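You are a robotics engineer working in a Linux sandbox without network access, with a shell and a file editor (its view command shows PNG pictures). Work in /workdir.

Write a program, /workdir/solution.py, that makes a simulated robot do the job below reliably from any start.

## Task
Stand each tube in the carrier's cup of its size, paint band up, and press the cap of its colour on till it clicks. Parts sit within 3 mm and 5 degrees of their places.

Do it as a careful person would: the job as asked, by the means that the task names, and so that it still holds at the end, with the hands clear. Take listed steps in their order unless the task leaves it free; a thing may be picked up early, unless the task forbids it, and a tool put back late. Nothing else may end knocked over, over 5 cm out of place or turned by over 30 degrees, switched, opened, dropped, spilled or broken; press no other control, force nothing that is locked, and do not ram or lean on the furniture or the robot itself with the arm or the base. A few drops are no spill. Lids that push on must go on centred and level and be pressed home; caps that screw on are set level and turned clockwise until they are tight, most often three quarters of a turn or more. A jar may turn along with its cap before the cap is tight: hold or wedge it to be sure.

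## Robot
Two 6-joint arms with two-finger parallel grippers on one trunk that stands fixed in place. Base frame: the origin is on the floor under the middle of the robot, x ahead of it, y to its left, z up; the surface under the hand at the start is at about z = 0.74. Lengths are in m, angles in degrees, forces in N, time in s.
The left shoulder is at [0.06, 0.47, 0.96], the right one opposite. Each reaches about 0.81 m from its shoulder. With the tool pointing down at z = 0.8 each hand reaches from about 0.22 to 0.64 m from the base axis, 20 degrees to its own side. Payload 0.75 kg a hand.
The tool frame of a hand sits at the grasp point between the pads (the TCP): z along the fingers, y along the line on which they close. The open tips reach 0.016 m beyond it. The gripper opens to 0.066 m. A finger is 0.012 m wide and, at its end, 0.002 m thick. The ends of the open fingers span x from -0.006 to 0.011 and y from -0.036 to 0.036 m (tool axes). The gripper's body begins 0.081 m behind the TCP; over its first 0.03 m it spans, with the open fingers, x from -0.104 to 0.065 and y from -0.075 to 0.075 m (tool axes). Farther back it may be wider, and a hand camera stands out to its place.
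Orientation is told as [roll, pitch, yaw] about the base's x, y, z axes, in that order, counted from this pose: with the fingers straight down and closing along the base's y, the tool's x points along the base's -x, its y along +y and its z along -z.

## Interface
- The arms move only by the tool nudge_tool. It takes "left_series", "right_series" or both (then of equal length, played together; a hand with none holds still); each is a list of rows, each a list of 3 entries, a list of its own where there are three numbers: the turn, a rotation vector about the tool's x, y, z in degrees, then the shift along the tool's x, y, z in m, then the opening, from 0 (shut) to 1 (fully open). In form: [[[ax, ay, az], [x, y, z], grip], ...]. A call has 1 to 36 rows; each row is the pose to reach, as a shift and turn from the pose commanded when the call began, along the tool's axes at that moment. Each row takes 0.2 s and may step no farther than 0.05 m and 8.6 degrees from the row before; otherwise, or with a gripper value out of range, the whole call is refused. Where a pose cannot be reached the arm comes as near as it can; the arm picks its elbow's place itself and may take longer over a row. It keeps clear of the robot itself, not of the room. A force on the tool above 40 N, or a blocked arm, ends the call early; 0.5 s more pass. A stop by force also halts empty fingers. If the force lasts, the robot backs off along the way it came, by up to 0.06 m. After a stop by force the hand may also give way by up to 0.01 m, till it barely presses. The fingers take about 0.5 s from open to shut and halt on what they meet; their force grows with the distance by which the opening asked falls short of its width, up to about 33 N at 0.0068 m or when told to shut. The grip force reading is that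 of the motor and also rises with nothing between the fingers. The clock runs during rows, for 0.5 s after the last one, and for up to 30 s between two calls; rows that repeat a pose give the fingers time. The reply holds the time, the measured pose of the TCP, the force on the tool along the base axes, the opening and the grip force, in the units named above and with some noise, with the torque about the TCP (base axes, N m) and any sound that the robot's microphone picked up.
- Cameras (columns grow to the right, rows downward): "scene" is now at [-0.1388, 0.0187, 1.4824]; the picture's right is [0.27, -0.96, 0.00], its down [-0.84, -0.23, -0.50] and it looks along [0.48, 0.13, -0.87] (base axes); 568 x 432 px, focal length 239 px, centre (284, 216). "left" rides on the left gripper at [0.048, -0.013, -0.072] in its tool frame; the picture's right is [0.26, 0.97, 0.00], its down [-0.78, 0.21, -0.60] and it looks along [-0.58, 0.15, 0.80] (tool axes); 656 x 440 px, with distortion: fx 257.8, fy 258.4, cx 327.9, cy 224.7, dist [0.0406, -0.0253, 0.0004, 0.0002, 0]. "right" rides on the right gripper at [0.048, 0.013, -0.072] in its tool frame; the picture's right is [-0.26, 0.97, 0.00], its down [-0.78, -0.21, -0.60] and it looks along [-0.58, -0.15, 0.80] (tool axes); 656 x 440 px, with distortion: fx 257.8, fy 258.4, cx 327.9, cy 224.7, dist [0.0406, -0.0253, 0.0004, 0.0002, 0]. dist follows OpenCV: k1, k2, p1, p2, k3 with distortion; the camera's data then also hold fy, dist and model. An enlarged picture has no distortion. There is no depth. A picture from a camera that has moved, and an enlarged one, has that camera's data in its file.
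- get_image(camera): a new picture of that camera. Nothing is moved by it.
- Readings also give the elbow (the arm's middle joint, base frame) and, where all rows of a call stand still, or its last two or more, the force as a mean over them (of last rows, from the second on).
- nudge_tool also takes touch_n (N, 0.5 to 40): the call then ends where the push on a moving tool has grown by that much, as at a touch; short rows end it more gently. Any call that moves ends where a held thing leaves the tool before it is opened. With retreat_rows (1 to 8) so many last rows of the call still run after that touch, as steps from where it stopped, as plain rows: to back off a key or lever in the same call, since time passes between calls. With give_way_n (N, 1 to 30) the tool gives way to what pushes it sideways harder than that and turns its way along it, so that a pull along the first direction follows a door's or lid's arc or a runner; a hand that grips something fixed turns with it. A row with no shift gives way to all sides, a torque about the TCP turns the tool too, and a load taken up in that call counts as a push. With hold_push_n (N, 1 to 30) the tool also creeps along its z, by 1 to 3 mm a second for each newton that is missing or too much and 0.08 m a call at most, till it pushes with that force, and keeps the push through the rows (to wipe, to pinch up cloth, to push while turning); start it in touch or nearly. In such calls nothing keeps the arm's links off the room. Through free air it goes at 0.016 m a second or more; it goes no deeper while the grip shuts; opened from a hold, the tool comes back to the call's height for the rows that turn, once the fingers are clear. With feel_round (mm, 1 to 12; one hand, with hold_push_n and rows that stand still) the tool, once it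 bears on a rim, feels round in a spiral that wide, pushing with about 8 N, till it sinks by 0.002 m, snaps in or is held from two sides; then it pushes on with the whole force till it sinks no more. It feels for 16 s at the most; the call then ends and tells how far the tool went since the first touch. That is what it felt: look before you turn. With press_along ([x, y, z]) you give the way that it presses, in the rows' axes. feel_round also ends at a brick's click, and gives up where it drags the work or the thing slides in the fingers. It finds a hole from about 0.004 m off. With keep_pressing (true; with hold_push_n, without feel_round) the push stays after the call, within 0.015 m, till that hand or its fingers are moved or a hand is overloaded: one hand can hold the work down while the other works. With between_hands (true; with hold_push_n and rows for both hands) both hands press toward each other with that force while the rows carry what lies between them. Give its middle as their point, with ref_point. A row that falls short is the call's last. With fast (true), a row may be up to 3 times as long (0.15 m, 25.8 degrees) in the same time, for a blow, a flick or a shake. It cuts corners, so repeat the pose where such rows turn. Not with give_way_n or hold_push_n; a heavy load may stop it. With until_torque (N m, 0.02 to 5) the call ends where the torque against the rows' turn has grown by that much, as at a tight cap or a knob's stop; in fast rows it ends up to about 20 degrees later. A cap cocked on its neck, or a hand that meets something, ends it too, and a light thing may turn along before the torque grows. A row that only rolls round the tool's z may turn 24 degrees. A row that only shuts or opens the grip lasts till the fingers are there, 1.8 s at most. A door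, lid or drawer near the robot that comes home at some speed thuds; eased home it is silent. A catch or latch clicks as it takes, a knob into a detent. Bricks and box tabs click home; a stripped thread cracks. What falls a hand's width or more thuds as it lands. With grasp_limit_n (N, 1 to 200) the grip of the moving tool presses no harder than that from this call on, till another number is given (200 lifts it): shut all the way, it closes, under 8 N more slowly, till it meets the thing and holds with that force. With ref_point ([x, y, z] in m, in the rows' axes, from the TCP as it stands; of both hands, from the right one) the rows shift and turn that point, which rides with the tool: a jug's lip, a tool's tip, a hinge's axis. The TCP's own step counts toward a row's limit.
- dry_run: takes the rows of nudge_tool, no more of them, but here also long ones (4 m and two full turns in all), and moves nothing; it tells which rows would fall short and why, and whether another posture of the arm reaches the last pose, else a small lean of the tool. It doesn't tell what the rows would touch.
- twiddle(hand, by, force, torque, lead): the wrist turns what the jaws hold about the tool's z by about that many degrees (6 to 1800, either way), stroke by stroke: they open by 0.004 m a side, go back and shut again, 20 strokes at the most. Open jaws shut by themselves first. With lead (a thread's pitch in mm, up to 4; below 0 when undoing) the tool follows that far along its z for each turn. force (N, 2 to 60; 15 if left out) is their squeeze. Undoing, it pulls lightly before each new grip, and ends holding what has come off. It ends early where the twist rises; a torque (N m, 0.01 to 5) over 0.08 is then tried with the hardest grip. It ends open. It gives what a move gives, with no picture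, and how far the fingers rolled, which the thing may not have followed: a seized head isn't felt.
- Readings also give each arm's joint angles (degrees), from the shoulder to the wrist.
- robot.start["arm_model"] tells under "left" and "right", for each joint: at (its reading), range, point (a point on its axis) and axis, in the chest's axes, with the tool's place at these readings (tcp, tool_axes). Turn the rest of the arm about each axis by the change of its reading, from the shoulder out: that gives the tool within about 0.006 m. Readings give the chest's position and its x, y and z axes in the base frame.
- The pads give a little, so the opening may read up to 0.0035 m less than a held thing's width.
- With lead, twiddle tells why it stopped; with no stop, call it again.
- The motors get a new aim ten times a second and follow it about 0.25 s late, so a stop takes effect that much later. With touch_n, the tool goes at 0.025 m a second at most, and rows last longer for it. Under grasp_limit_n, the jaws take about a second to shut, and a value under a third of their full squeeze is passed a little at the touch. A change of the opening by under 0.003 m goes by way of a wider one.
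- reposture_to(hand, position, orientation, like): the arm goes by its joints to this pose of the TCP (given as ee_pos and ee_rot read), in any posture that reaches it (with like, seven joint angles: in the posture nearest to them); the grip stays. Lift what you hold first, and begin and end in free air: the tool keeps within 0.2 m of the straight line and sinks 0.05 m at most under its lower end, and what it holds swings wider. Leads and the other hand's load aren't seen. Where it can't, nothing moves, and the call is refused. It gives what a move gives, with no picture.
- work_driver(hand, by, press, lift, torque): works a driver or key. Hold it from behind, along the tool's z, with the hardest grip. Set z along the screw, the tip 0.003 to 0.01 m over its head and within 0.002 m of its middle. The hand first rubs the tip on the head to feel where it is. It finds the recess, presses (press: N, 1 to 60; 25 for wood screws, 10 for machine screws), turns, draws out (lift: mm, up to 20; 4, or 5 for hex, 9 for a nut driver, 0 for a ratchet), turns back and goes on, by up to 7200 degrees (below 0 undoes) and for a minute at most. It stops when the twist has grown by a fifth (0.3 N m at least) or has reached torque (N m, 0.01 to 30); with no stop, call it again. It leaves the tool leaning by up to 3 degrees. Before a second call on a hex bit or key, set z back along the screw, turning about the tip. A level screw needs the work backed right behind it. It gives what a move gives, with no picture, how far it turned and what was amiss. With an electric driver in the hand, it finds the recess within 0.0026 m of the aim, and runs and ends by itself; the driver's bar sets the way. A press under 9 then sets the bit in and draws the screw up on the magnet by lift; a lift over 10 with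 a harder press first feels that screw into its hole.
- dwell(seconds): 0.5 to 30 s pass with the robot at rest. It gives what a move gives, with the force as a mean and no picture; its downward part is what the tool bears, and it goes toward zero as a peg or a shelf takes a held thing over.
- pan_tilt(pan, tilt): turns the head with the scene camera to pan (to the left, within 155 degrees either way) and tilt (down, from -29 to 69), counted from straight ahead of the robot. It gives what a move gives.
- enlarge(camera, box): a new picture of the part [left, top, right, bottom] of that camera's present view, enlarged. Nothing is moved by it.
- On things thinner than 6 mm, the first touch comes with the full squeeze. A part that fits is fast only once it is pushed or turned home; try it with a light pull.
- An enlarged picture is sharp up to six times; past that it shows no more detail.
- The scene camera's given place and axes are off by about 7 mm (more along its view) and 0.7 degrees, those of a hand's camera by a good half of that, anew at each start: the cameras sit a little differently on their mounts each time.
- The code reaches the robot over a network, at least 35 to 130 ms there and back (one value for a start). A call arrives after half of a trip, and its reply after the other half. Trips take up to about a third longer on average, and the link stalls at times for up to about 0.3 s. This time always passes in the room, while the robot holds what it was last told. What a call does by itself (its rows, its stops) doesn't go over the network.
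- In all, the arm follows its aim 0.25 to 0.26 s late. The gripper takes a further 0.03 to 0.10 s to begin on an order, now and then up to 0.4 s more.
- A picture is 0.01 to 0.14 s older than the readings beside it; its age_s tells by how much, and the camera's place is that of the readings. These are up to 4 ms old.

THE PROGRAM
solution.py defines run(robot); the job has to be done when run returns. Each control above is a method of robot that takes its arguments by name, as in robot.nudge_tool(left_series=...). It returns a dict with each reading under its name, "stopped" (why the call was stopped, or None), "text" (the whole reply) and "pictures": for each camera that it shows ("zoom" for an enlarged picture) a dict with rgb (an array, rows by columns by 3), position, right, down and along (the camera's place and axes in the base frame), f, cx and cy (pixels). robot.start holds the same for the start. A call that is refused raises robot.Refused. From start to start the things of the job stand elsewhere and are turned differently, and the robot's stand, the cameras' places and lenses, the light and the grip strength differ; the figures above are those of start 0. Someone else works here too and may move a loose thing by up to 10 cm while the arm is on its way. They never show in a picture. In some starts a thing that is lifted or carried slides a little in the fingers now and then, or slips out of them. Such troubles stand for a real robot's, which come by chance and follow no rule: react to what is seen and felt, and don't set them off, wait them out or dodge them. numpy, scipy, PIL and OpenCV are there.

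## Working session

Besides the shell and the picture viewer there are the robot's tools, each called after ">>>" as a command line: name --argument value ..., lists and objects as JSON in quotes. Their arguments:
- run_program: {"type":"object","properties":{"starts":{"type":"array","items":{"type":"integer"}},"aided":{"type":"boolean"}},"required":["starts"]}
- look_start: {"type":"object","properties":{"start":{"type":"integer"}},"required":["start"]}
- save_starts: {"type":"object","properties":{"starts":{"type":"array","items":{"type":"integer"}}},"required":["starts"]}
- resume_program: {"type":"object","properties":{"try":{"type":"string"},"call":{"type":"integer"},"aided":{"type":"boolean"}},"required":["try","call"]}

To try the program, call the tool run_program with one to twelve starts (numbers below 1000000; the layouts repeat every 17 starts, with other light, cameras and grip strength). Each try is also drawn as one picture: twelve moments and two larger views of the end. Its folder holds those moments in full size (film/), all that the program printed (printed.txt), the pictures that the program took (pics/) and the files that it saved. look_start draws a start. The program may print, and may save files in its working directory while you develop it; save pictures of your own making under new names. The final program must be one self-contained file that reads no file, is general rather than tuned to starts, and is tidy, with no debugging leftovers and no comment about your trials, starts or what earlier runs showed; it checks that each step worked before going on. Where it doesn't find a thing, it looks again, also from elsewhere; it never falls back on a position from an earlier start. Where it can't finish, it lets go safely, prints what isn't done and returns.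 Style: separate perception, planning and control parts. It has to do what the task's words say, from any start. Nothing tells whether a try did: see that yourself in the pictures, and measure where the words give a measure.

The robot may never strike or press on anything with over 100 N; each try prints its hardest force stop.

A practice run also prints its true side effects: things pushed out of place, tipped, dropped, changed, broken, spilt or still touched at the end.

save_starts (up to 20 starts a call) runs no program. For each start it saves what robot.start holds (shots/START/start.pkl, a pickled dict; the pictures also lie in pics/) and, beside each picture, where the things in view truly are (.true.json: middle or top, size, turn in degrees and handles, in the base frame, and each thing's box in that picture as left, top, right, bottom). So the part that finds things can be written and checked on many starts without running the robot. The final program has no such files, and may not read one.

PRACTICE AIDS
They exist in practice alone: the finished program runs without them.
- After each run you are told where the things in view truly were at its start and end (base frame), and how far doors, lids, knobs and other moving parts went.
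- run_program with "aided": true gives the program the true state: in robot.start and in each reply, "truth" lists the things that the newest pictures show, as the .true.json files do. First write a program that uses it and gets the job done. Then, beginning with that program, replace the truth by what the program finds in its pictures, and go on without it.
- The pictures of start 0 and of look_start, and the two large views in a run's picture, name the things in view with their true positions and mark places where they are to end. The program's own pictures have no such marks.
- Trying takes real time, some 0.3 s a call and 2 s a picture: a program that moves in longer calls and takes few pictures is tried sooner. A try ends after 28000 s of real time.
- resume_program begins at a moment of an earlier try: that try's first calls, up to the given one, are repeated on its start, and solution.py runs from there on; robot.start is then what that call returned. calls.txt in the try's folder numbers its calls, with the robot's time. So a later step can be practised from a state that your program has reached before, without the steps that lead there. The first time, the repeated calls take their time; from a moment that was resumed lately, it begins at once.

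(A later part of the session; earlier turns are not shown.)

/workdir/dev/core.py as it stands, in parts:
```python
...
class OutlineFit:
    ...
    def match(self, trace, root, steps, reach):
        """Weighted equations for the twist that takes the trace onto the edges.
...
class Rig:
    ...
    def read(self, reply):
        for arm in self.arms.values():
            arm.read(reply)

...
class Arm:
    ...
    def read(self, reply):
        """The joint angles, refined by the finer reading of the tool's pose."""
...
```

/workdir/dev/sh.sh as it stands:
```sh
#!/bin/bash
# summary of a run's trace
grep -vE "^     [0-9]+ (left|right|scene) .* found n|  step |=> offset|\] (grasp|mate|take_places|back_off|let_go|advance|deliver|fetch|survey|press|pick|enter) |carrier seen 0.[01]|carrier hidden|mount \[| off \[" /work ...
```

View /workdir/v/a.png

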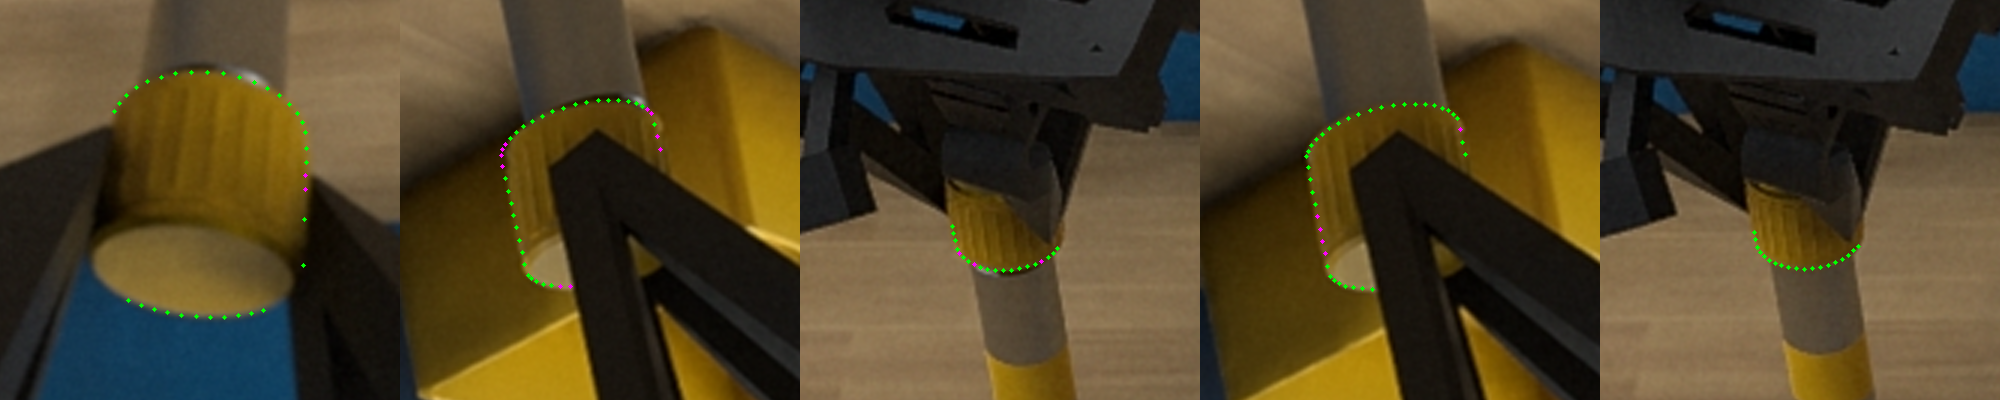

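>>> run_program --starts '[27,29]' --aided true

```text
start 27: the program ran to its end; ended at 757 s after 824 calls; force stops 0; side effects: none; picture: runs/022_start27/film.png
truly, at the start (base frame, m): tube carrier middle [0.593, 0.089, 0.763], turned -123.0 degrees; yellow banded tube middle [0.39, 0.392, 0.766], turned -90.0 degrees; red banded tube middle [0.39, 0.264, 0.77], turned -90.0 degrees; blue banded tube middle [0.39, 0.456, 0.773], turned -90.0 degrees; green banded tube middle [0.39, 0.328, 0.777], turned -90.0 degrees; end cap middle [0.537, -0.099, 0.75], turned 8.0 degrees; end cap middle [0.594, -0.122, 0.75], turned 144.0 degrees; end cap middle [0.302, -0.261, 0.75], turned -74.0 degrees; end cap middle [0.424, -0.139, 0.75], turned -101.0 degrees
truly, at the end (base frame, m): tube carrier middle [0.593, 0.089, 0.763], turned -123.0 degrees; yellow banded tube middle [0.655, 0.174, 0.813], turned 57.0 degrees; red banded tube middle [0.62, 0.12, 0.813], turned -123.0 degrees; blue banded tube middle [0.582, 0.06, 0.813], turned -134.0 degrees; green banded tube middle [0.542, -0.003, 0.813], turned -113.0 degrees; end cap middle [0.655, 0.174, 0.871], turned 2.0 degrees; end cap middle [0.62, 0.12, 0.871], turned 109.0 degrees; end cap middle [0.582, 0.06, 0.871], turned -67.0 degrees; end cap middle [0.542, -0.003, 0.871], turned 170.0 degrees
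Setback: the yellow cap isn't seen where it was
All tubes stand and all caps clicked.

start 29: the program ran to its end; ended at 623 s after 716 calls; force stops 0; side effects: none; picture: runs/022_start29/film.png
truly, at the start (base frame, m): tube carrier middle [0.432, 0.05, 0.763], turned 92.0 degrees; yellow banded tube middle [0.34, 0.392, 0.766], turned -90.0 degrees; red banded tube middle [0.34, 0.264, 0.77], turned -90.0 degrees; blue banded tube middle [0.34, 0.456, 0.773], turned -90.0 degrees; green banded tube middle [0.34, 0.328, 0.777], turned -90.0 degrees; end cap middle [0.281, 0.072, 0.75], turned -172.0 degrees; end cap middle [0.283, -0.292, 0.75], turned -112.0 degrees; end cap middle [0.275, -0.197, 0.75], turned 80.0 degrees; end cap middle [0.347, -0.355, 0.75], turned 116.0 degrees
truly, at the end (base frame, m): tube carrier middle [0.432, 0.05, 0.763], turned 92.0 degrees; yellow banded tube middle [0.431, -0.056, 0.813], turned 70.0 degrees; red banded tube middle [0.428, 0.009, 0.813], turned -136.0 degrees; blue banded tube middle [0.425, 0.079, 0.813], turned -137.0 degrees; green banded tube middle [0.422, 0.154, 0.813], turned -130.0 degrees; end cap middle [0.431, -0.056, 0.871], turned 142.0 degrees; end cap middle [0.428, 0.009, 0.871], turned 43.0 degrees; end cap middle [0.425, 0.079, 0.871], turned -119.0 degrees; end cap middle [0.422, 0.154, 0.871], turned -179.0 degrees
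All tubes stand and all caps clicked.
```

```bash
cd /workdir/dev; cat > fit.sh <<'E'
#!/bin/bash
# per-insertion summary
python3 - "$@" <<'P'
import re,sys,glob
for run in sorted(sum([glob.glob('/workdir/runs/%s*'%a) for a in sys.argv[1:]],[])):
    print(run.split('/')[-1]); line=''
    try: L=open(run+'/out.txt').read().splitlines()
    except OSError: continue
    last=''
    for l in L:
        m=re.match(r'(\d+) \[.*?\] (\w+) ?(.*)',l)
        if m and m[2]=='mate':
            if line: print(line)
            line='  %s %s:'%(m[1],m[3].strip()); k=0
        elif 'runup' in l: k+=1
        elif '=> offset' in l:
            v=[float(x) for x in re.findall(r'-?\d+\.\d*',l)]; last='(%.1f %.1f %.1f)'%tuple(v[:3]); sd=max(v[3:5])
            if want: line+=last; want=False
        elif m and m[2]=='enter': line+=' r%d%s sd%.2f'%(k,last,sd); k=0; first=True
        elif 'sunk' in l and first: want=True; first=False; line+='>'
        elif m and m[2] in('note',): line+='\n   !! '+m[1]+' '+m[3][:110]+'\n   '
        elif m and m[2] in('hand_over','set_down','push_home','put_away','inspect'): line+=' ['+m[2]+']'
        elif '##' in l: line+=' {'+('snap' if 'snap' in l else l.strip()[3:120])+'}'
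        elif l.startswith('end '): line+='\n  '+l
        elif l.startswith('0 ['): want=first=False
    print(line)
P
E
chmod +x fit.sh; ./fit.sh 022; ./sh.sh 022_start27 | grep -B8 -A12 " note "
```

```text
022_start27
  123 yellow tube: r3(0.7 0.1 2.9) sd0.23>(0.7 0.1 -6.3) [set_down] {MOVED 236 yellow cap [0.362, 0.083, 0.75] -> [0.402, 0.068, 0.751] 52.0 0}
   !! 238 yellow cap the yellow cap isn't seen where it was
   
  277 yellow cap: r2(0.1 -0.6 4.7) sd0.23>(0.2 -0.5 -5.2) {snap}
  341 blue tube: r3(0.2 0.5 3.0) sd0.17>(0.2 -0.3 -6.1)
  420 blue cap: r4(0.1 -0.4 4.7) sd0.22>(0.2 0.6 -7.4) {snap}
  499 red tube: r2(-0.3 -0.9 5.2) sd0.17>(-0.1 -0.9 -5.9) [set_down]
  614 red cap: r4(0.2 0.4 4.3) sd0.24>(0.5 -0.2 -6.2) {snap}
  691 green tube: r2(-0.7 -0.0 3.9) sd0.16>(-0.6 -0.3 -5.8)
  760 green cap: r3(0.2 -0.3 3.6) sd0.21>(0.2 -0.0 -5.2) {snap}
  end 824 calls 732 s
022_start29
  130 red tube: r5(-1.0 -0.6 4.1) sd0.21>(-0.2 -0.2 -6.4)
  210 red cap: r3(-0.6 0.4 2.1) sd0.24>(-0.5 0.4 -5.5) {snap}
  281 yellow tube: r2(0.4 0.0 3.4) sd0.21>(0.7 0.3 -5.9)
  356 yellow cap: r2(0.1 0.0 4.1) sd0.22>(-0.2 0.4 -5.7) {snap}
  418 blue tube: r3(-0.4 -0.5 2.6) sd0.25>(0.0 -0.6 -6.2)
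  494 blue cap: r6(0.3 -0.3 3.0) sd0.20>(-0.3 0.4 -5.9) {snap}
  577 green tube: r2(-0.3 0.8 1.6) sd0.28>(0.4 0.6 -5.2)
  648 green cap: r5(-0.5 -0.4 2.7) sd0.17>(-0.5 0.2 -5.5) {snap}
  end 716 calls 630 s
      runup 154 miss [ 0.49  0.96 -0.23] dq [ 0.    2.84 -0.93  0.37 -1.87 -0.54] q [ 24.08  51.15  87.59 -11.75 -48.21   7.83]
      sunk 158 yellow tube to -6.0 [ 0.42  0.36 -6.07] F [-3.9, 2.1, 2.0]
      sunk 165 yellow tube to -35.0 [ -0.01   0.03 -35.13] F [-3.4, 1.3, 2.0]
204 [182s cpu 29] set_down yellow cap 
   ## MOVED 236 yellow cap [0.362, 0.083, 0.75] -> [0.402, 0.068, 0.751] 52.0 0
      poor 238 left yellow cap seen 1.00 share 0.00 surprise 0.0
      poor 238 left yellow cap seen 1.00 share 0.00 surprise 0.0
     238 left yellow cap missing WIDE n 58 share 0.00 sur 0.0 innov [0. 0. 0.] err [-51.39  17.18   0.39] tilt 0/0.1
238 [215s cpu 30] note yellow cap the yellow cap isn't seen where it was
238 [215s cpu 30] take_stock
238 [215s cpu 30] survey
      poor 252 scene yellow cap seen 1.00 share 0.00 surprise 0.0
      poor 252 scene yellow cap seen 1.00 share 0.90 surprise 5.2
     252 scene yellow cap missing WIDE n 58 share 0.90 sur 5.2 innov [ 46.71 -19.83   4.1 ] err [-51.38  17.13   0.37] tilt 0/0.1
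   search yellow cap True [410.31  61.67 750.3 ] err [-1.69 -2.33  0.3 ] tilt 0/0.0
277 [243s cpu 35] press_on yellow cap 
      poor 289 right yellow cap seen 0.69 share 0.33 surprise 2.6
     289 right yellow cap hidden n 40 share 0.33 sur 2.6 innov [ 2.43 -0.6  -2.92] err [-1.72 -1.93  0.8 ] tilt 3/0.3
290 [255s cpu 35] hover left yellow cap 
      runup 293 miss [-1.31 -1.89 -1.77] dq [ 0.    1.    2.06 -0.26 -3.05  0.34] q [27.47 43.81 59.29 -4.31 39.9   7.03]
      runup 299 miss [-0.23 -0.4   0.55] dq [ 0.    1.04  1.99 -0.22 -3.02  0.29] q [27.37 44.17 59.36 -3.76 40.11  6.69]
```

>>> run_program --starts '[30,31,32,33,34,35]' --aided true

```text
start 30: the program ran to its end; ended at 583 s after 694 calls; force stops 0; side effects: none; picture: runs/023_start30/film.png
truly, at the start (base frame, m): tube carrier middle [0.515, 0.009, 0.763], turned -9.0 degrees; yellow banded tube middle [0.49, 0.392, 0.766], turned -90.0 degrees; red banded tube middle [0.49, 0.264, 0.77], turned -90.0 degrees; blue banded tube middle [0.49, 0.456, 0.773], turned -90.0 degrees; green banded tube middle [0.49, 0.328, 0.777], turned -90.0 degrees; end cap middle [0.619, -0.122, 0.75], turned 39.0 degrees; end cap middle [0.518, -0.17, 0.75], turned -17.0 degrees; end cap middle [0.391, -0.126, 0.75], turned 174.0 degrees; end cap middle [0.559, -0.26, 0.75], turned -15.0 degrees
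truly, at the end (base frame, m): tube carrier middle [0.515, 0.009, 0.763], turned -9.0 degrees; yellow banded tube middle [0.412, 0.032, 0.813], turned 39.0 degrees; red banded tube middle [0.477, 0.021, 0.813], turned -137.0 degrees; blue banded tube middle [0.546, 0.01, 0.813], turned -140.0 degrees; green banded tube middle [0.62, -0.002, 0.813], turned -148.0 degrees; end cap middle [0.412, 0.032, 0.871], turned 59.0 degrees; end cap middle [0.477, 0.021, 0.871], turned 37.0 degrees; end cap middle [0.546, 0.01, 0.871], turned -85.0 degrees; end cap middle [0.62, -0.002, 0.871], turned -75.0 degrees
All tubes stand and all caps clicked.

start 31: the program ran to its end; ended at 715 s after 762 calls; force stops 0; side effects: none; picture: runs/023_start31/film.png
truly, at the start (base frame, m): tube carrier middle [0.492, -0.067, 0.763], turned 136.0 degrees; yellow banded tube middle [0.39, 0.242, 0.766], turned -90.0 degrees; red banded tube middle [0.39, 0.114, 0.77], turned -90.0 degrees; blue banded tube middle [0.39, 0.306, 0.773], turned -90.0 degrees; green banded tube middle [0.39, 0.178, 0.777], turned -90.0 degrees; end cap middle [0.309, -0.191, 0.75], turned 12.0 degrees; end cap middle [0.305, -0.1, 0.75], turned 112.0 degrees; end cap middle [0.416, -0.297, 0.75], turned 176.0 degrees; end cap middle [0.494, -0.255, 0.75], turned -7.0 degrees
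truly, at the end (base frame, m): tube carrier middle [0.492, -0.067, 0.763], turned 136.0 degrees; yellow banded tube middle [0.563, -0.144, 0.813], turned -33.0 degrees; red banded tube middle [0.516, -0.099, 0.813], turned -122.0 degrees; blue banded tube middle [0.466, -0.051, 0.813], turned -175.0 degrees; green banded tube middle [0.412, 0.001, 0.813], turned -143.0 degrees; end cap middle [0.563, -0.144, 0.871], turned 148.0 degrees; end cap middle [0.516, -0.099, 0.871], turned -157.0 degrees; end cap middle [0.466, -0.051, 0.871], turned -38.0 degrees; end cap middle [0.412, 0.001, 0.871], turned -130.0 degrees
All tubes stand and all caps clicked.

start 32: the program ran to its end; ended at 747 s after 836 calls; force stops 0; side effects: none; picture: runs/023_start32/film.png
truly, at the start (base frame, m): tube carrier middle [0.571, 0.064, 0.763], turned -124.0 degrees; yellow banded tube middle [0.49, 0.392, 0.766], turned -90.0 degrees; red banded tube middle [0.49, 0.264, 0.77], turned -90.0 degrees; blue banded tube middle [0.49, 0.456, 0.773], turned -90.0 degrees; green banded tube middle [0.49, 0.328, 0.777], turned -90.0 degrees; end cap middle [0.57, -0.153, 0.75], turned -156.0 degrees; end cap middle [0.493, -0.247, 0.75], turned -53.0 degrees; end cap middle [0.39, -0.043, 0.75], turned 8.0 degrees; end cap middle [0.49, -0.416, 0.75], turned -137.0 degrees
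truly, at the end (base frame, m): tube carrier middle [0.571, 0.064, 0.763], turned -124.0 degrees; yellow banded tube middle [0.635, 0.147, 0.813], turned 64.0 degrees; red banded tube middle [0.598, 0.094, 0.813], turned -125.0 degrees; blue banded tube middle [0.559, 0.036, 0.813], turned -134.0 degrees; green banded tube middle [0.517, -0.026, 0.813], turned -115.0 degrees; end cap middle [0.635, 0.147, 0.871], turned -19.0 degrees; end cap middle [0.598, 0.094, 0.871], turned -158.0 degrees; end cap middle [0.559, 0.036, 0.871], turned 61.0 degrees; end cap middle [0.517, -0.026, 0.871], turned 58.0 degrees
All tubes stand and all caps clicked.

start 33: the program ran to its end; ended at 726 s after 821 calls; force stops 0; side effects: none; picture: runs/023_start33/film.png
truly, at the start (base frame, m): tube carrier middle [0.601, -0.111, 0.763], turned 142.0 degrees; yellow banded tube middle [0.44, 0.242, 0.766], turned -90.0 degrees; red banded tube middle [0.44, 0.114, 0.77], turned -90.0 degrees; blue banded tube middle [0.44, 0.306, 0.773], turned -90.0 degrees; green banded tube middle [0.44, 0.178, 0.777], turned -90.0 degrees; end cap middle [0.415, -0.404, 0.75], turned -38.0 degrees; end cap middle [0.457, -0.327, 0.75], turned -70.0 degrees; end cap middle [0.414, -0.178, 0.75], turned -160.0 degrees; end cap middle [0.373, 0.006, 0.75], turned 9.0 degrees
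truly, at the end (base frame, m): tube carrier middle [0.602, -0.111, 0.763], turned 142.0 degrees; yellow banded tube middle [0.681, -0.18, 0.813], turned -26.0 degrees; red banded tube middle [0.629, -0.141, 0.813], turned 127.0 degrees; blue banded tube middle [0.574, -0.098, 0.813], turned 142.0 degrees; green banded tube middle [0.515, -0.052, 0.813], turned -158.0 degrees; end cap middle [0.681, -0.18, 0.871], turned -169.0 degrees; end cap middle [0.629, -0.141, 0.871], turned 72.0 degrees; end cap middle [0.574, -0.098, 0.871], turned -47.0 degrees; end cap middle [0.515, -0.052, 0.871], turned 22.0 degrees
All tubes stand and all caps clicked.

start 34: the program ran to its end; ended at 638 s after 683 calls; force stops 0; side effects: none; picture: runs/023_start34/film.png
truly, at the start (base frame, m): tube carrier middle [0.391, 0.06, 0.763], turned -93.0 degrees; yellow banded tube middle [0.34, 0.392, 0.766], turned -90.0 degrees; red banded tube middle [0.34, 0.264, 0.77], turned -90.0 degrees; blue banded tube middle [0.34, 0.456, 0.773], turned -90.0 degrees; green banded tube middle [0.34, 0.328, 0.777], turned -90.0 degrees; end cap middle [0.335, -0.129, 0.75], turned 92.0 degrees; end cap middle [0.383, -0.328, 0.75], turned 136.0 degrees; end cap middle [0.283, -0.054, 0.75], turned -11.0 degrees; end cap middle [0.533, -0.067, 0.75], turned 142.0 degrees
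truly, at the end (base frame, m): tube carrier middle [0.391, 0.061, 0.763], turned -93.0 degrees; yellow banded tube middle [0.403, 0.165, 0.813], turned 56.0 degrees; red banded tube middle [0.399, 0.1, 0.813], turned -141.0 degrees; blue banded tube middle [0.395, 0.03, 0.813], turned -143.0 degrees; green banded tube middle [0.392, -0.045, 0.813], turned -142.0 degrees; end cap middle [0.403, 0.165, 0.871], turned -12.0 degrees; end cap middle [0.399, 0.1, 0.871], turned 53.0 degrees; end cap middle [0.395, 0.03, 0.871], turned -23.0 degrees; end cap middle [0.392, -0.045, 0.871], turned 159.0 degrees
All tubes stand and all caps clicked.

start 35: the program ran to its end; ended at 1001 s after 1158 calls; force stops 0; side effects: none; picture: runs/023_start35/film.png
truly, at the start (base frame, m): tube carrier middle [0.524, 0.045, 0.763], turned 9.0 degrees; yellow banded tube middle [0.49, 0.392, 0.766], turned -90.0 degrees; red banded tube middle [0.49, 0.264, 0.77], turned -90.0 degrees; blue banded tube middle [0.49, 0.456, 0.773], turned -90.0 degrees; green banded tube middle [0.49, 0.328, 0.777], turned -90.0 degrees; end cap middle [0.513, -0.096, 0.75], turned -36.0 degrees; end cap middle [0.433, -0.069, 0.75], turned -14.0 degrees; end cap middle [0.423, -0.214, 0.75], turned 63.0 degrees; end cap middle [0.39, -0.149, 0.75], turned -85.0 degrees
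truly, at the end (base frame, m): tube carrier middle [0.525, 0.045, 0.763], turned 9.0 degrees; yellow banded tube middle [0.42, 0.035, 0.813], turned 39.0 degrees; red banded tube middle [0.484, 0.045, 0.813], turned -152.0 degrees; blue banded tube middle [0.554, 0.055, 0.813], turned -172.0 degrees; green banded tube middle [0.628, 0.067, 0.813], turned -133.0 degrees; end cap middle [0.42, 0.035, 0.871], turned -7.0 degrees; end cap middle [0.484, 0.045, 0.871], turned -25.0 degrees; end cap middle [0.554, 0.055, 0.871], turned 72.0 degrees; end cap middle [0.628, 0.067, 0.871], turned -66.0 degrees
Setback: the green tube won't go home
Setback: the green tube won't go home
Setback: the green tube won't go home
Setback: the green tube won't go home
All tubes stand and all caps clicked.
```

```bash
cd /workdir/dev; ./fit.sh 023
```

```text
023_start30
  119 green tube: r2(-0.2 -0.2 2.9) sd0.25>(-0.4 -0.3 -7.0)
  186 green cap: r2(-0.3 0.3 4.0) sd0.23>(-0.2 0.2 -5.8) {snap}
  255 blue tube: r2(-0.2 0.2 4.8) sd0.21>(0.2 -0.1 -6.2)
  330 blue cap: r4(-0.5 0.2 2.9) sd0.21>(0.1 0.6 -5.7) {snap}
  408 red tube: r2(-0.1 0.5 3.7) sd0.17>(-0.6 0.1 -5.4)
  481 red cap: r7(-0.4 0.1 2.8) sd0.21>(-0.0 0.6 -6.1) {snap}
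  563 yellow tube: r4(-0.1 0.3 2.9) sd0.16>(0.1 -0.2 -4.9)
  641 yellow cap: r2(-0.5 0.1 3.0) sd0.19>(0.1 0.7 -5.1) {snap}
  end 694 calls 555 s
023_start31
 [hand_over]
  161 yellow tube: r4(-0.2 1.1 3.1) sd0.28>(0.0 0.5 -5.5)
  238 yellow cap: r3(-0.1 0.2 2.5) sd0.24>(0.2 -0.0 -5.9) {snap}
  314 red tube: r2(0.2 0.9 2.5) sd0.19>(-0.2 0.2 -5.3)
  392 red cap: r2(-0.2 0.2 2.7) sd0.19>(0.0 0.1 -4.8) {snap}
  464 blue tube: r3(0.5 -0.3 3.2) sd0.17>(0.3 -0.2 -6.0)
  542 blue cap: r3(0.4 -0.2 2.7) sd0.17>(0.4 -0.2 -6.4) {snap}
  620 green tube: r3(-0.1 0.2 2.7) sd0.19>(-0.3 -0.1 -6.2)
  696 green cap: r3(-0.5 0.0 2.8) sd0.18>(-0.5 -0.1 -5.2) {snap}
  end 759 calls 660 s
023_start32
  132 yellow tube: r4(-0.5 -0.4 2.9) sd0.23>(-0.1 -0.6 -5.8) [set_down]
  255 yellow cap: r2(0.1 0.1 3.2) sd0.23>(0.4 0.2 -6.3) {snap}
  324 blue tube: r2(-0.1 0.2 3.5) sd0.16>(-0.4 -0.2 -5.8)
  398 blue cap: r2(0.2 -0.3 4.1) sd0.20>(-0.0 -0.2 -6.3) {snap}
  465 green tube: r2(-0.3 0.3 3.2) sd0.18>(0.3 0.2 -6.3)
  549 green cap: r2(-0.0 0.1 2.8) sd0.19>(0.0 -0.0 -6.1) {snap}
  624 red tube: r2(-0.1 0.4 3.0) sd0.16>(-0.3 0.1 -5.5) [set_down]
  750 red cap: r3(0.3 -0.5 3.2) sd0.23>(0.4 -0.2 -1.1) r2(0.1 -0.4 5.3) sd0.22>(0.6 -0.7 -5.0) {snap}
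  end 836 calls 733 s
023_start33
 [hand_over]
  154 yellow tube: r3(-0.6 0.4 2.6) sd0.38>(-0.2 0.4 -6.7)
  232 yellow cap: r7(0.4 -0.1 3.4) sd0.24>(0.1 -0.1 -6.2) {snap} [hand_over]
  344 red tube: r2(0.1 0.2 4.3) sd0.21>(-0.3 -0.3 -6.7)
  426 red cap: r2(-0.2 0.0 3.3) sd0.21>(-0.2 0.1 -5.0) {snap} [hand_over]
  526 blue tube: r5(-1.0 -0.9 0.8) sd0.20>(-0.6 -0.6 -5.2)
  615 blue cap: r2(-0.1 0.3 3.1) sd0.17>(-0.4 0.3 -4.7) {snap}
  688 green tube: r2(-0.9 -0.4 2.6) sd0.17>(-0.5 -0.2 -4.3)
  760 green cap: r2(0.0 0.1 4.7) sd0.17>(-0.1 0.7 -6.2) {snap}
  end 817 calls 710 s
023_start34
  129 green tube: r2(0.2 0.8 2.7) sd0.20>(0.1 0.5 -4.0)
  200 green cap: r2(0.4 -0.1 3.9) sd0.18>(0.0 0.2 -6.0) {snap}
  261 blue tube: r2(-0.3 0.6 3.8) sd0.23>(-0.5 0.1 -5.8)
  332 blue cap: r2(-0.3 0.0 4.2) sd0.19>(0.3 -0.2 -4.6) {snap}
  393 red tube: r2(-0.4 -0.2 3.4) sd0.27>(-0.1 -0.7 -5.5)
  469 red cap: r3(-0.3 0.2 2.1) sd0.18>(-0.1 0.6 -4.0) {snap}
  540 yellow tube: r2(0.0 -0.1 4.2) sd0.15>(-0.3 0.6 -6.0)
  619 yellow cap: r2(0.5 0.4 3.5) sd0.20>(0.1 -0.2 -5.3) {snap}
  end 683 calls 583 s
023_start35
  119 green tube: r3(1.0 0.6 2.6) sd0.80>(3.6 0.7 0.8) r2(-0.1 0.3 3.5) sd0.72>(1.6 -0.8 0.2) r2(0.4 0.0 3.7) sd0.72>(2.1 -1.4 0.2) r3(-0.2 -0.3 2.9) sd0.73>(2.1 -1.9 -0.2)
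   !! 227 green tube the green tube won't go home
   
  244 green tube: r2(-0.5 0.4 2.0) sd0.80>(1.7 -0.8 0.7) r2(0.1 0.3 4.4) sd0.75>(2.9 -0.8 1.0) r2(0.0 0.5 4.0) sd0.74>(2.3 -1.1 0.7) r2(0.0 -0.1 4.2) sd0.73>(2.2 -1.6 0.8)
   !! 344 green tube the green tube won't go home
   
  360 green tube: r3(-0.1 -0.0 2.3) sd0.77>(1.7 -1.9 0.1) r2(-0.0 0.1 3.2) sd0.73>(1.8 -1.2 0.3) r2(-0.3 -0.1 4.0) sd0.71>(1.8 -2.0 0.5) r2(0.3 1.0 3.6) sd0.69>(2.2 -0.8 0.3)
   !! 465 green tube the green tube won't go home
   
  484 green tube: r2(-0.4 0.5 2.0) sd1.18>(1.3 -1.0 1.7) r2(-0.8 0.1 3.9) sd1.18>(1.9 -1.9 1.7) r2(0.5 0.0 4.2) sd1.18>(2.3 -2.1 1.7) r3(-0.4 -1.0 3.9) sd0.57>(-0.6 -0.5 3.1)
   !! 587 green tube the green tube won't go home
   
  604 green tube: r2(0.8 -0.1 3.3) sd0.49>(-2.2 0.7 -4.9)
  668 green cap: r3(0.4 -0.1 2.6) sd0.20>(0.0 -0.3 -5.2) {snap}
  737 blue tube: r2(-0.1 0.3 4.2) sd0.26>(-0.8 -0.1 -5.5)
  808 blue cap: r4(0.2 -0.2 2.8) sd0.23>(0.5 0.1 -5.2) {snap}
  881 red tube: r3(0.4 0.5 3.5) sd0.18>(-0.6 -0.1 -6.7)
  956 red cap: r2(0.1 -0.1 4.7) sd0.19>(0.2 0.1 -5.6) {snap}
  1025 yellow tube: r2(0.1 0.7 3.1) sd0.24>(0.1 0.3 -5.4)
  1100 yellow cap: r4(0.3 -0.1 2.8) sd0.21>(0.8 0.6 -4.4) {snap}
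  end 1158 calls 1077 s
```

```bash
cd /workdir/dev; awk '/^119 .* mate/{p=1} p{print} /^1[67][0-9] .* hover/{if(p)exit}' ../runs/023_start35/out.txt | cut -c1-190 | head -70; ls ../runs/023_start35/ov | sed -n 20,50p | tr '\n' ' '
```

```text
119 [116s cpu 23] mate green tube 
119 [116s cpu 23] take_places green tube 
     131 left green tube found n 123 share 0.72 sur 0.9 innov [ 0.34 -0.09 -0.28] err [-6.19  3.32  1.21] tilt 1/0.4
     132 right carrier found n 190 share 0.79 sur 1.8 innov [-0.07 -1.38  0.99] err [-3.95  1.07 -0.26] tilt 0/0.1
     132 right green tube found n 82 share 1.00 sur 3.7 innov [ 1.69 -2.75 -0.61] err [-5.36  1.13  0.63] tilt 1/0.5
      poor 133 scene carrier seen 0.63 share 0.39 surprise 2.8
     133 scene carrier found WIDE n 324 share 0.95 sur 1.0 innov [ 4.82 -0.82  0.16] err [ 0.48  0.46 -0.29] tilt 0/0.2
      poor 133 scene green tube seen 0.78 share 0.46 surprise 5.1
     133 scene green tube hidden n 221 share 0.46 sur 5.1 innov [-0.89 -3.69  2.23] err [-5.34  1.09  1.62] tilt 1/0.5
   => offset [-4.48  3.57 28.64] sd [0.57 1.   0.72] lean 0.5 local [18.79  0.08  7.3 ] slant 71.4 F [-1.6, -0.3, -0.4] w 32.7
133 [129s cpu 23] hover left green tube 
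      runup 136 miss [ 0.8   1.97 -1.61] dq [-0.    2.27 -0.11  4.2  -1.12 -4.59] q [ 29.77  49.51  74.13 -56.89 -24.37  47.47]
     137 left green tube found n 123 share 0.76 sur 2.0 innov [-0.18  0.45  0.56] err [-6.45  1.42  0.8 ] tilt 0/0.2
      poor 138 right carrier seen 0.33 share 0.10 surprise 1.5
     138 right carrier found WIDE n 161 share 0.83 sur 1.2 innov [-5.09  0.31  0.58] err [-4.53  1.07 -0.28] tilt 0/0.2
     138 right green tube found n 108 share 0.94 sur 2.2 innov [ 1.58  0.17 -1.02] err [-5.91  1.27  0.52] tilt 0/0.1
      poor 139 scene carrier seen 0.58 share 0.38 surprise 3.4
     139 scene carrier found WIDE n 311 share 0.96 sur 0.9 innov [ 4.98 -0.58  0.17] err [ 0.36  0.67 -0.28] tilt 0/0.1
      poor 139 scene green tube seen 0.77 share 0.21 surprise 2.7
     139 scene green tube hidden n 219 share 0.21 sur 2.7 innov [-0.3  -2.01  0.89] err [-5.89  1.24  0.51] tilt 0/0.1
   => offset [1.08 1.98 8.53] sd [0.57 0.84 0.64] lean 0.1 local [18.35  0.19  7.19] slant 71.3 F [-3.9, 2.2, -0.1] w 32.7
      runup 142 miss [ 0.82  0.64 -0.16] dq [-0.    2.31 -0.19  4.01 -1.13 -4.4 ] q [ 29.78  50.2   74.09 -55.81 -24.63  46.29]
      runup 145 miss [ 0.43 -0.15 -0.18] dq [-0.    2.32 -0.21  3.99 -1.15 -4.37] q [ 29.84  50.28  74.15 -55.21 -24.56  45.76]
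     146 left green tube found n 121 share 0.76 sur 0.9 innov [-0.13  0.23  0.15] err [-5.79  2.39  0.9 ] tilt 0/0.2
      poor 147 right carrier seen 0.32 share 0.09 surprise 1.6
     147 right carrier found WIDE n 157 share 0.83 sur 1.1 innov [-4.97  0.74  0.5 ] err [-4.54  1.67 -0.27] tilt 0/0.1
     147 right green tube found n 112 share 0.96 sur 1.4 innov [ 1.24  0.64 -0.76] err [-5.16  2.72  0.58] tilt 0/0.3
      poor 148 scene carrier seen 0.56 share 0.38 surprise 3.0
     148 scene carrier found WIDE n 302 share 0.96 sur 0.9 innov [ 4.89 -0.96  0.16] err [ 0.35  0.79 -0.27] tilt 0/0.1
      poor 148 scene green tube seen 0.75 share 0.17 surprise 2.0
     148 scene green tube hidden n 213 share 0.17 sur 2.0 innov [-0.03 -1.06  1.18] err [-5.14  2.7   0.57] tilt 0/0.3
   => offset [1.04 0.55 2.6 ] sd [0.57 0.8  0.59] lean 0.3 local [18.28  0.24  7.12] slant 71.1 F [-5.2, 2.6, 0.2] w 32.7
148 [141s cpu 24] enter left green tube 
      sunk 149 green tube to -6.0 [ 3.25 -0.05  1.5 ] F [-4.8, 3.0, 2.7]
     151 left green tube found n 123 share 0.76 sur 0.8 innov [-0.27  0.46 -0.35] err [-5.36  2.95  0.06] tilt 0/0.3
      poor 152 right carrier seen 0.32 share 0.07 surprise 0.9
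     152 right carrier found WIDE n 157 share 0.83 sur 1.0 innov [-4.9   0.71  0.35] err [-5.51  1.69 -0.26] tilt 0/0.1
     152 right green tube found n 112 share 0.99 sur 1.6 innov [ 0.82  0.14 -0.34] err [-4.82  3.04 -0.22] tilt 0/0.5
      poor 153 scene carrier seen 0.56 share 0.40 surprise 3.1
     153 scene carrier found WIDE n 300 share 0.96 sur 0.9 innov [ 4.75 -0.86  0.19] err [-0.72  0.91 -0.26] tilt 0/0.1
      poor 153 scene green tube seen 0.75 share 0.21 surprise 3.0
     153 scene green tube hidden n 212 share 0.21 sur 3.0 innov [ 0.11 -1.84  1.02] err [-4.8   3.03 -0.22] tilt 0/0.5
   => offset [3.64 0.67 0.81] sd [0.57 0.74 0.51] lean 0.5 local [18.69  0.36  7.01] slant 71.7 F [-4.8, 2.9, 2.9] w 32.7
     156 left green tube found n 120 share 0.81 sur 0.2 innov [ 0.02 -0.07  0.25] err [-4.45  2.9   0.9 ] tilt 0/0.5
      poor 157 right carrier seen 0.33 share 0.08 surprise 0.8
     157 right carrier found WIDE n 166 share 0.84 sur 1.1 innov [-4.93  0.71  0.36] err [-5.62  1.79 -0.26] tilt 0/0.1
     157 right green tube found n 92 share 0.99 sur 1.1 innov [-0.45  0.01 -0.6 ] err [-4.78  3.09  0.22] tilt 0/0.5
      poor 158 scene carrier seen 0.59 share 0.38 surprise 3.1
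     158 scene carrier found WIDE n 312 share 0.97 sur 0.9 innov [ 4.86 -0.85  0.25] err [-0.62  0.98 -0.26] tilt 0/0.1
      poor 158 scene green tube seen 0.74 share 0.17 surprise 1.9
     158 scene green tube hidden n 211 share 0.17 sur 1.9 innov [ 0.12 -0.57  1.03] err [-4.76  3.07  0.22] tilt 0/0.5
   => offset [ 2.61  0.59 18.26] sd [0.57 0.75 0.54] lean 0.5 local [18.55  0.34  6.9 ] slant 71.5 F [5.1, -3.5, -6.1] w 32.7
158 [151s cpu 25] hover left green tube 
      runup 161 miss [-0.76 -0.15 -0.3 ] dq [-0.    2.27 -0.11  4.17 -1.13 -4.56] q [ 29.79  49.52  74.22 -56.37 -24.4   47.04]
     162 left green tube found n 122 share 0.74 sur 1.0 innov [ 0.1  -0.01 -0.17] err [-4.81  3.52 -0.54] tilt 0/0.2
      poor 163 right carrier seen 0.32 share 0.07 surprise 0.9
     163 right carrier found WIDE n 159 share 0.84 sur 0.9 innov [-4.92  0.7   0.25] err [-5.52  1.8  -0.25] tilt 0/0.1
     163 right green tube found n 106 share 1.00 sur 1.3 innov [ 0.54 -0.05  0.06] err [-4.42  3.46 -0.48] tilt 0/0.2
      poor 164 scene carrier seen 0.57 share 0.38 surprise 2.9
     164 scene carrier found WIDE n 305 share 0.97 sur 0.8 innov [ 4.81 -0.8   0.22] err [-0.63  1.04 -0.25] tilt 0/0.1
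      poor 164 scene green tube seen 0.74 share 0.15 surprise 2.2
     164 scene green tube hidden n 209 share 0.15 sur 2.2 innov [ 0.3  -0.65  0.91] err [-4.39  3.45 -0.49] tilt 0/0.2
   => offset [-0.59  0.03  9.56] sd [0.56 0.73 0.46] lean 0.2 local [18.63  0.42  7.18] slant 71.5 F [-4.7, 2.5, -0.9] w 32.7
      runup 167 miss [-0.42 -0.32 -0.48] dq [-0.    2.31 -0.19  3.99 -1.16 -4.37] q [ 29.82  50.14  74.25 -55.1  -24.64  45.7 ]
     168 left green tube found n 123 share 0.75 sur 0.7 innov [-0.14  0.19 -0.04] err [-4.52  2.55 -0.59] tilt 0/0.2
      poor 169 right carrier seen 0.32 share 0.09 surprise 1.9
     169 right carrier found WIDE n 157 share 0.83 sur 0.8 innov [-4.96  0.69  0.18] err [-5.57  1.83 -0.25] tilt 0/0.1
     169 right green tube found n 109 share 1.00 sur 1.0 innov [ 0.5   0.32 -0.02] err [-4.18  2.77 -0.58] tilt 0/0.4
      poor 170 scene carrier seen 0.56 share 0.39 surprise 3.2
     170 scene carrier found WIDE n 300 share 0.96 sur 0.8 innov [ 4.87 -0.74  0.21] err [-0.58  1.11 -0.25] tilt 0/0.1
1041_left.jpg 1042_right.jpg 1043_scene.jpg 1049_left.jpg 1050_right.jpg 1051_scene.jpg 1055_left.jpg 1056_right.jpg 1057_scene.jpg 1060_left.jpg 1061_right.jpg 1062_scene.jpg 1067_left.jpg 1068_right.jpg 1069_scene.jpg 1074_left.jpg 1075_scene.jpg 107_left.jpg 1088_right.jpg 1091_right.jpg 1094_right.jpg 1100_right.jpg 1108_right.jpg 1109_left.jpg 110_left.jpg 1110_scene.jpg 1114_right.jpg 1115_left.jpg 1116_scene.jpg 1126_right.jpg 1127_left.jpg 
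```

```bash
cd /workdir/dev; awk '/^119 .* mate/{exit} {print}' ../runs/023_start35/out.txt | grep -v " step " | cut -c1-170 | head -120
```

```text
0 [0s cpu 0] work
0 [0s cpu 0] take_stock
0 [0s cpu 0] back_off left
0 [0s cpu 0] back_off right
0 [0s cpu 0] survey
   search carrier True [534.73  45.33 740.01] err [11.67 -5.6   0.01] tilt 0/0.0
     15 scene carrier found n 454 share 0.96 sur 0.8 innov [-1.86 -0.16  2.12] err [11.3  -5.48  0.01] tilt 0/0.0
   search yellow tube True [507.24 389.37 763.86] err [17.24 -2.63 -2.14] tilt 90/90.1
     17 scene yellow tube found n 212 share 0.81 sur 0.5 innov [ 1.89  1.18 -2.17] err [17.84 -2.05 -2.99] tilt 90/90.2
   search red tube True [506.81 260.18 767.63] err [16.81 -3.82 -2.37] tilt 90/90.2
     19 scene red tube found n 236 share 0.88 sur 0.2 innov [ 0.36  0.15 -0.45] err [16.96 -3.74 -2.56] tilt 90/90.2
   search blue tube True [511.13 454.1  770.69] err [21.13 -1.9  -2.31] tilt 90/89.8
     17 scene blue tube found n 260 share 0.86 sur 0.6 innov [ 0.87  0.67 -1.04] err [21.66 -1.42 -2.96] tilt 90/89.8
   search green tube True [509.93 324.4  774.85] err [19.93 -3.6  -2.15] tilt 90/89.6
     17 scene green tube found n 284 share 0.93 sur 0.2 innov [ 0.76  0.38 -0.85] err [20.08 -3.5  -2.35] tilt 90/89.6
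   search yellow cap True [ 522.   -103.59  750.31] err [ 9.   -7.59  0.31] tilt 0/0.0
     12 scene yellow cap found n 58 share 0.90 sur 0.0 innov [ 0.03  0.02 -0.04] err [ 9.01 -7.61  0.31] tilt 0/0.0
   search red cap True [439.61 -74.92 750.32] err [ 6.61 -5.92  0.32] tilt 0/0.0
     12 scene red cap found n 65 share 1.00 sur 0.1 innov [-0.07  0.01  0.09] err [ 6.61 -5.9   0.32] tilt 0/0.0
   search blue cap True [ 426.99 -220.5   750.3 ] err [ 3.99 -6.5   0.3 ] tilt 0/0.0
     16 scene blue cap found n 73 share 0.93 sur 0.1 innov [ 0.06 -0.   -0.08] err [ 4.01 -6.52  0.3 ] tilt 0/0.1
   search green cap True [ 394.68 -154.17  750.3 ] err [ 4.68 -5.17  0.3 ] tilt 0/0.0
     16 scene green cap found n 81 share 0.98 sur 0.2 innov [-0.08  0.05  0.13] err [ 4.67 -5.14  0.3 ] tilt 0/0.1
24 [34s cpu 13] calibrate left
      poor 28 left carrier seen 0.35 share 0.73 surprise 4.5
     28 left carrier found WIDE n 150 share 0.94 sur 3.3 innov [-17.9  -10.77  24.95] err [-0.78  4.55  0.04] tilt 0/0.0
     28 left yellow tube found n 93 share 0.58 sur 2.4 innov [-7.02  8.46 -7.71] err [18.41  0.49 -5.53] tilt 90/90.4
      poor 28 left red tube seen 0.85 share 0.49 surprise 2.3
     28 left red tube found WIDE n 150 share 0.91 sur 1.8 innov [-17.18   4.03  -2.01] err [-3.32  1.25 -4.13] tilt 90/90.2
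      poor 28 left blue tube seen 0.60 share 0.27 surprise 1.2
     28 left blue tube found WIDE n 85 share 0.98 sur 2.2 innov [-19.75   1.98  -3.78] err [-2.12  1.73 -6.34] tilt 90/90.4
      poor 28 left green tube seen 0.75 share 0.29 surprise 3.0
     28 left green tube found WIDE n 153 share 0.90 sur 1.9 innov [-17.75   3.31  -2.73] err [-2.79  1.53 -5.5 ] tilt 90/89.9
     32 left carrier found n 454 share 1.00 sur 1.7 innov [-2.27  2.    1.3 ] err [-4.54 -0.46  0.08] tilt 0/0.0
     32 left red tube found n 149 share 0.86 sur 1.0 innov [-0.3   0.27  2.33] err [-3.4   0.96 -1.91] tilt 90/90.6
     32 left yellow cap found n 57 share 0.98 sur 3.0 innov [-11.16  -0.08  -1.39] err [ 5.15 -4.35  0.28] tilt 0/0.0
     32 left red cap found n 66 share 1.00 sur 3.2 innov [-1.7   0.96  1.18] err [ 4.48 -2.62  0.72] tilt 0/0.0
      poor 32 left blue cap seen 1.00 share 0.75 surprise 4.6
     32 left blue cap found WIDE n 73 share 1.00 sur 0.7 innov [ 3.66 -2.54  0.99] err [ 6.42 -5.53  1.26] tilt 0/0.4
      poor 32 left green cap seen 1.00 share 1.00 surprise 5.2
     32 left green cap found WIDE n 82 share 1.00 sur 0.8 innov [ 1.69 -2.82  0.26] err [ 4.7  -4.66  0.56] tilt 0/0.8
     41 left carrier found n 104 share 0.96 sur 2.8 innov [-9.31 -4.9  -1.71] err [3.19 0.   0.11] tilt 0/0.0
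      poor 41 left yellow tube seen 0.58 share 0.46 surprise 2.2
     41 left yellow tube missing WIDE n 189 share 0.66 sur 2.7 innov [-21.78  -1.74   6.77] err [20.96  4.44 -8.77] tilt 90/90.7
     41 left red tube found n 234 share 0.85 sur 1.3 innov [-0.13  0.41  0.74] err [-0.63  1.27 -1.33] tilt 90/90.4
     41 left blue tube found n 158 share 0.78 sur 2.2 innov [0.15 1.02 1.96] err [-4.96  3.53 -4.24] tilt 90/89.8
     41 left green tube found n 270 share 0.84 sur 1.2 innov [0.17 0.18 0.55] err [-3.18  2.14 -3.33] tilt 90/89.7
     52 left carrier found n 280 share 0.98 sur 1.7 innov [1.74 1.82 1.08] err [2.11 0.75 0.09] tilt 0/0.0
     52 left red tube found n 168 share 0.91 sur 4.0 innov [1.79 2.59 0.68] err [-2.03  4.09 -2.55] tilt 90/90.2
     52 left green tube found n 116 share 0.91 sur 1.7 innov [0.22 0.04 0.32] err [-2.71  4.88 -2.98] tilt 90/89.8
     52 left yellow cap found n 18 share 0.94 sur 0.3 innov [-0.06  0.03  0.19] err [ 2.89  0.3  -0.02] tilt 0/0.0
     60 left carrier found n 162 share 0.98 sur 0.7 innov [ 0.56 -0.11  1.12] err [0.89 3.36 0.1 ] tilt 0/0.1
      poor 60 left yellow tube seen 0.46 share 0.53 surprise 0.4
     60 left yellow tube found WIDE n 69 share 0.81 sur 2.0 innov [-17.63   2.32  -4.02] err [  2.03  10.79 -12.3 ] tilt 90/90.6
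     60 left red tube found n 200 share 0.90 sur 0.9 innov [0.38 0.29 0.04] err [-2.38  4.64 -2.46] tilt 90/90.1
     60 left blue tube found n 77 share 0.95 sur 0.7 innov [ 0.01 -0.14 -0.46] err [-4.    7.19 -4.51] tilt 90/89.7
     60 left green tube found n 176 share 0.95 sur 0.9 innov [-0.14 -0.17  0.22] err [-3.18  5.23 -3.11] tilt 90/89.8
   left off [ 0.74  0.65 -0.1  -4.42  2.17  0.11] sd [0.2  0.35 0.36 0.15 0.13 0.43] flex [ 0.   -0.03 -0.12 -0.12  0.01  0.  ]
      mount [-2.97  1.79 13.83 -0.27  0.19  0.18] sd [0.55 0.56 0.81 0.1  0.26 0.32]
   right off [0. 0. 0. 0. 0. 0.] sd [0.7 0.8 0.8 1.5 1.5 2.5] flex [0. 0. 0. 0. 0. 0.]
      mount [0. 0. 0. 0. 0. 0.] sd [4.  4.  4.  0.4 0.4 0.4]
60 [63s cpu 15] calibrate right
     67 right carrier found n 409 share 0.88 sur 1.2 innov [1.27 6.06 4.77] err [0.37 3.48 0.09] tilt 0/0.1
     67 right yellow cap found n 58 share 0.95 sur 3.4 innov [-0.68  2.51 -2.43] err [0.91 1.23 0.12] tilt 0/0.1
     67 right red cap found n 66 share 0.59 sur 1.4 innov [-0.72 -1.07  1.1 ] err [0.02 2.81 0.76] tilt 0/0.0
     71 right carrier found n 307 share 0.88 sur 2.6 innov [ 0.78 -6.72  0.7 ] err [-1.28  1.92 -0.19] tilt 0/0.1
     71 right yellow cap found n 57 share 0.93 sur 1.8 innov [-0.71  0.02 -0.72] err [-1.03  0.65  0.15] tilt 0/0.1
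      poor 71 right red cap seen 1.00 share 0.44 surprise 0.5
     71 right red cap found WIDE n 66 share 0.83 sur 0.3 innov [-0.42 -2.21 -0.75] err [-1.98 -0.04  0.41] tilt 0/0.1
     71 right blue cap found n 56 share 1.00 sur 0.4 innov [ 0.17 -0.66 -0.47] err [-0.75 -0.8   0.27] tilt 0/0.2
     71 right green cap found n 81 share 0.94 sur 0.6 innov [-0.21 -0.89 -0.36] err [-1.84 -0.63 -0.66] tilt 0/0.9
     79 right carrier found n 431 share 0.88 sur 1.8 innov [2.86 0.38 3.35] err [-2.15  1.51 -0.16] tilt 0/0.1
     79 right red tube found n 188 share 0.88 sur 1.4 innov [-0.34 -0.47  1.42] err [-3.81  3.33 -2.06] tilt 90/90.0
     79 right blue tube found n 112 share 0.88 sur 1.1 innov [-0.36 -0.4   0.68] err [-4.23  5.39 -2.89] tilt 90/89.8
     79 right green tube found n 132 share 0.97 sur 0.6 innov [ 0.13 -0.03 -0.03] err [-4.02  3.84 -2.4 ] tilt 90/89.7
     79 right yellow cap found n 58 share 0.95 sur 1.4 innov [0.22 0.52 0.23] err [-2.19  0.7   0.22] tilt 0/0.1
     79 right red cap found n 66 share 1.00 sur 0.3 innov [-0.06 -0.13  0.22] err [-3.    0.16  0.35] tilt 0/0.1
     89 right carrier found n 274 share 0.81 sur 1.2 innov [ 1.2   1.55 -0.29] err [-2.85  1.56 -0.25] tilt 0/0.1
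     89 right red tube found n 48 share 0.76 sur 1.5 innov [ 0.06 -0.02  1.23] err [-4.06  3.32 -1.89] tilt 90/90.0
     89 right yellow cap found n 58 share 0.97 sur 0.7 innov [0.08 0.   0.23] err [-2.61  0.59  0.23] tilt 0/0.1
     89 right red cap found n 65 share 0.97 sur 1.0 innov [ 0.08  0.34 -0.07] err [-3.66  0.18  0.23] tilt 0/0.1
     89 right blue cap found n 73 share 0.93 sur 1.4 innov [-0.15 -0.04  0.74] err [-3.27 -0.27  0.42] tilt 0/0.5
     89 right green cap found n 82 share 0.98 sur 1.7 innov [0.23 0.28 0.51] err [-4.16  0.11 -0.23] tilt 0/0.8
     97 right carrier found n 441 share 0.89 sur 0.7 innov [-0.3  -0.38 -0.51] err [-3.31  1.32 -0.29] tilt 0/0.1
     97 right red tube found n 204 share 0.79 sur 0.6 innov [ 0.38  0.2  -0.17] err [-4.64  3.08 -1.73] tilt 90/90.0
     97 right blue tube found n 220 share 0.83 sur 0.9 innov [-0.02 -0.04 -0.08] err [-4.8   4.56 -2.02] tilt 90/89.7
     97 right green tube found n 234 share 0.82 sur 1.1 innov [ 0.23  0.1  -0.45] err [-4.7   3.28 -1.99] tilt 90/89.7
     97 right yellow cap found n 57 share 0.86 sur 0.6 innov [ 0.08  0.23 -0.22] err [-3.64 -0.02  0.16] tilt 0/0.1
     97 right red cap found n 66 share 0.95 sur 0.1 innov [-0.01 -0.01  0.01] err [-4.33 -0.12 -0.04] tilt 0/0.1
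     97 right green cap found n 32 share 0.75 sur 0.8 innov [-0.36 -0.01  0.46] err [-4.66 -0.29 -0.24] tilt 0/1.0
   left off [ 1.23  0.62 -0.08 -4.6   2.21  0.1 ] sd [0.12 0.33 0.36 0.14 0.13 0.42] flex [ 0.   -0.04 -0.1  -0.04  0.04  0.  ]
      mount [-2.72  2.27 13.   -0.28  0.23  0.21] sd [0.54 0.52 0.74 0.1  0.25 0.32]
   right off [-0.27  0.2  -0.18  0.32  1.68  0.71] sd [0.1  0.37 0.39 0.14 0.13 0.42] flex [ 0.   -0.02 -0.05 -0.01 -0.    0.  ]
      mount [-0.09 -2.6   1.19  0.18 -0.1  -0.05] sd [0.54 0.57 0.79 0.1  0.25 0.32]
97 [90s cpu 17] note_rack
97 [98s cpu 22] advance green tube
97 [98s cpu 22] fetch green tube
97 [98s cpu 22] pick green tube 
101 [103s cpu 22] grasp green tube  
     107 left green tube found n 191 share 0.93 sur 1.1 innov [-1.01  1.03 -0.96] err [-5.22  3.58 -1.9 ] tilt 90/89.7
     110 left green tube found n 179 share 0.91 sur 0.7 innov [-0.19  0.   -0.2 ] err [-5.26  3.57 -1.89] tilt 90/89.7
     113 left green tube found n 165 share 0.88 sur 0.9 innov [-0.08 -0.02  0.34] err [-5.3   3.55 -1.85] tilt 90/89.7
     119 left green tube found n 122 share 0.82 sur 0.9 innov [ 0.01 -0.46  0.27] err [-5.81  3.5  -0.17] tilt 90/89.4
119 [116s cpu 23] advance green tube
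119 [116s cpu 23] deliver left green tube
119 [116s cpu 23] stand green tube 
```

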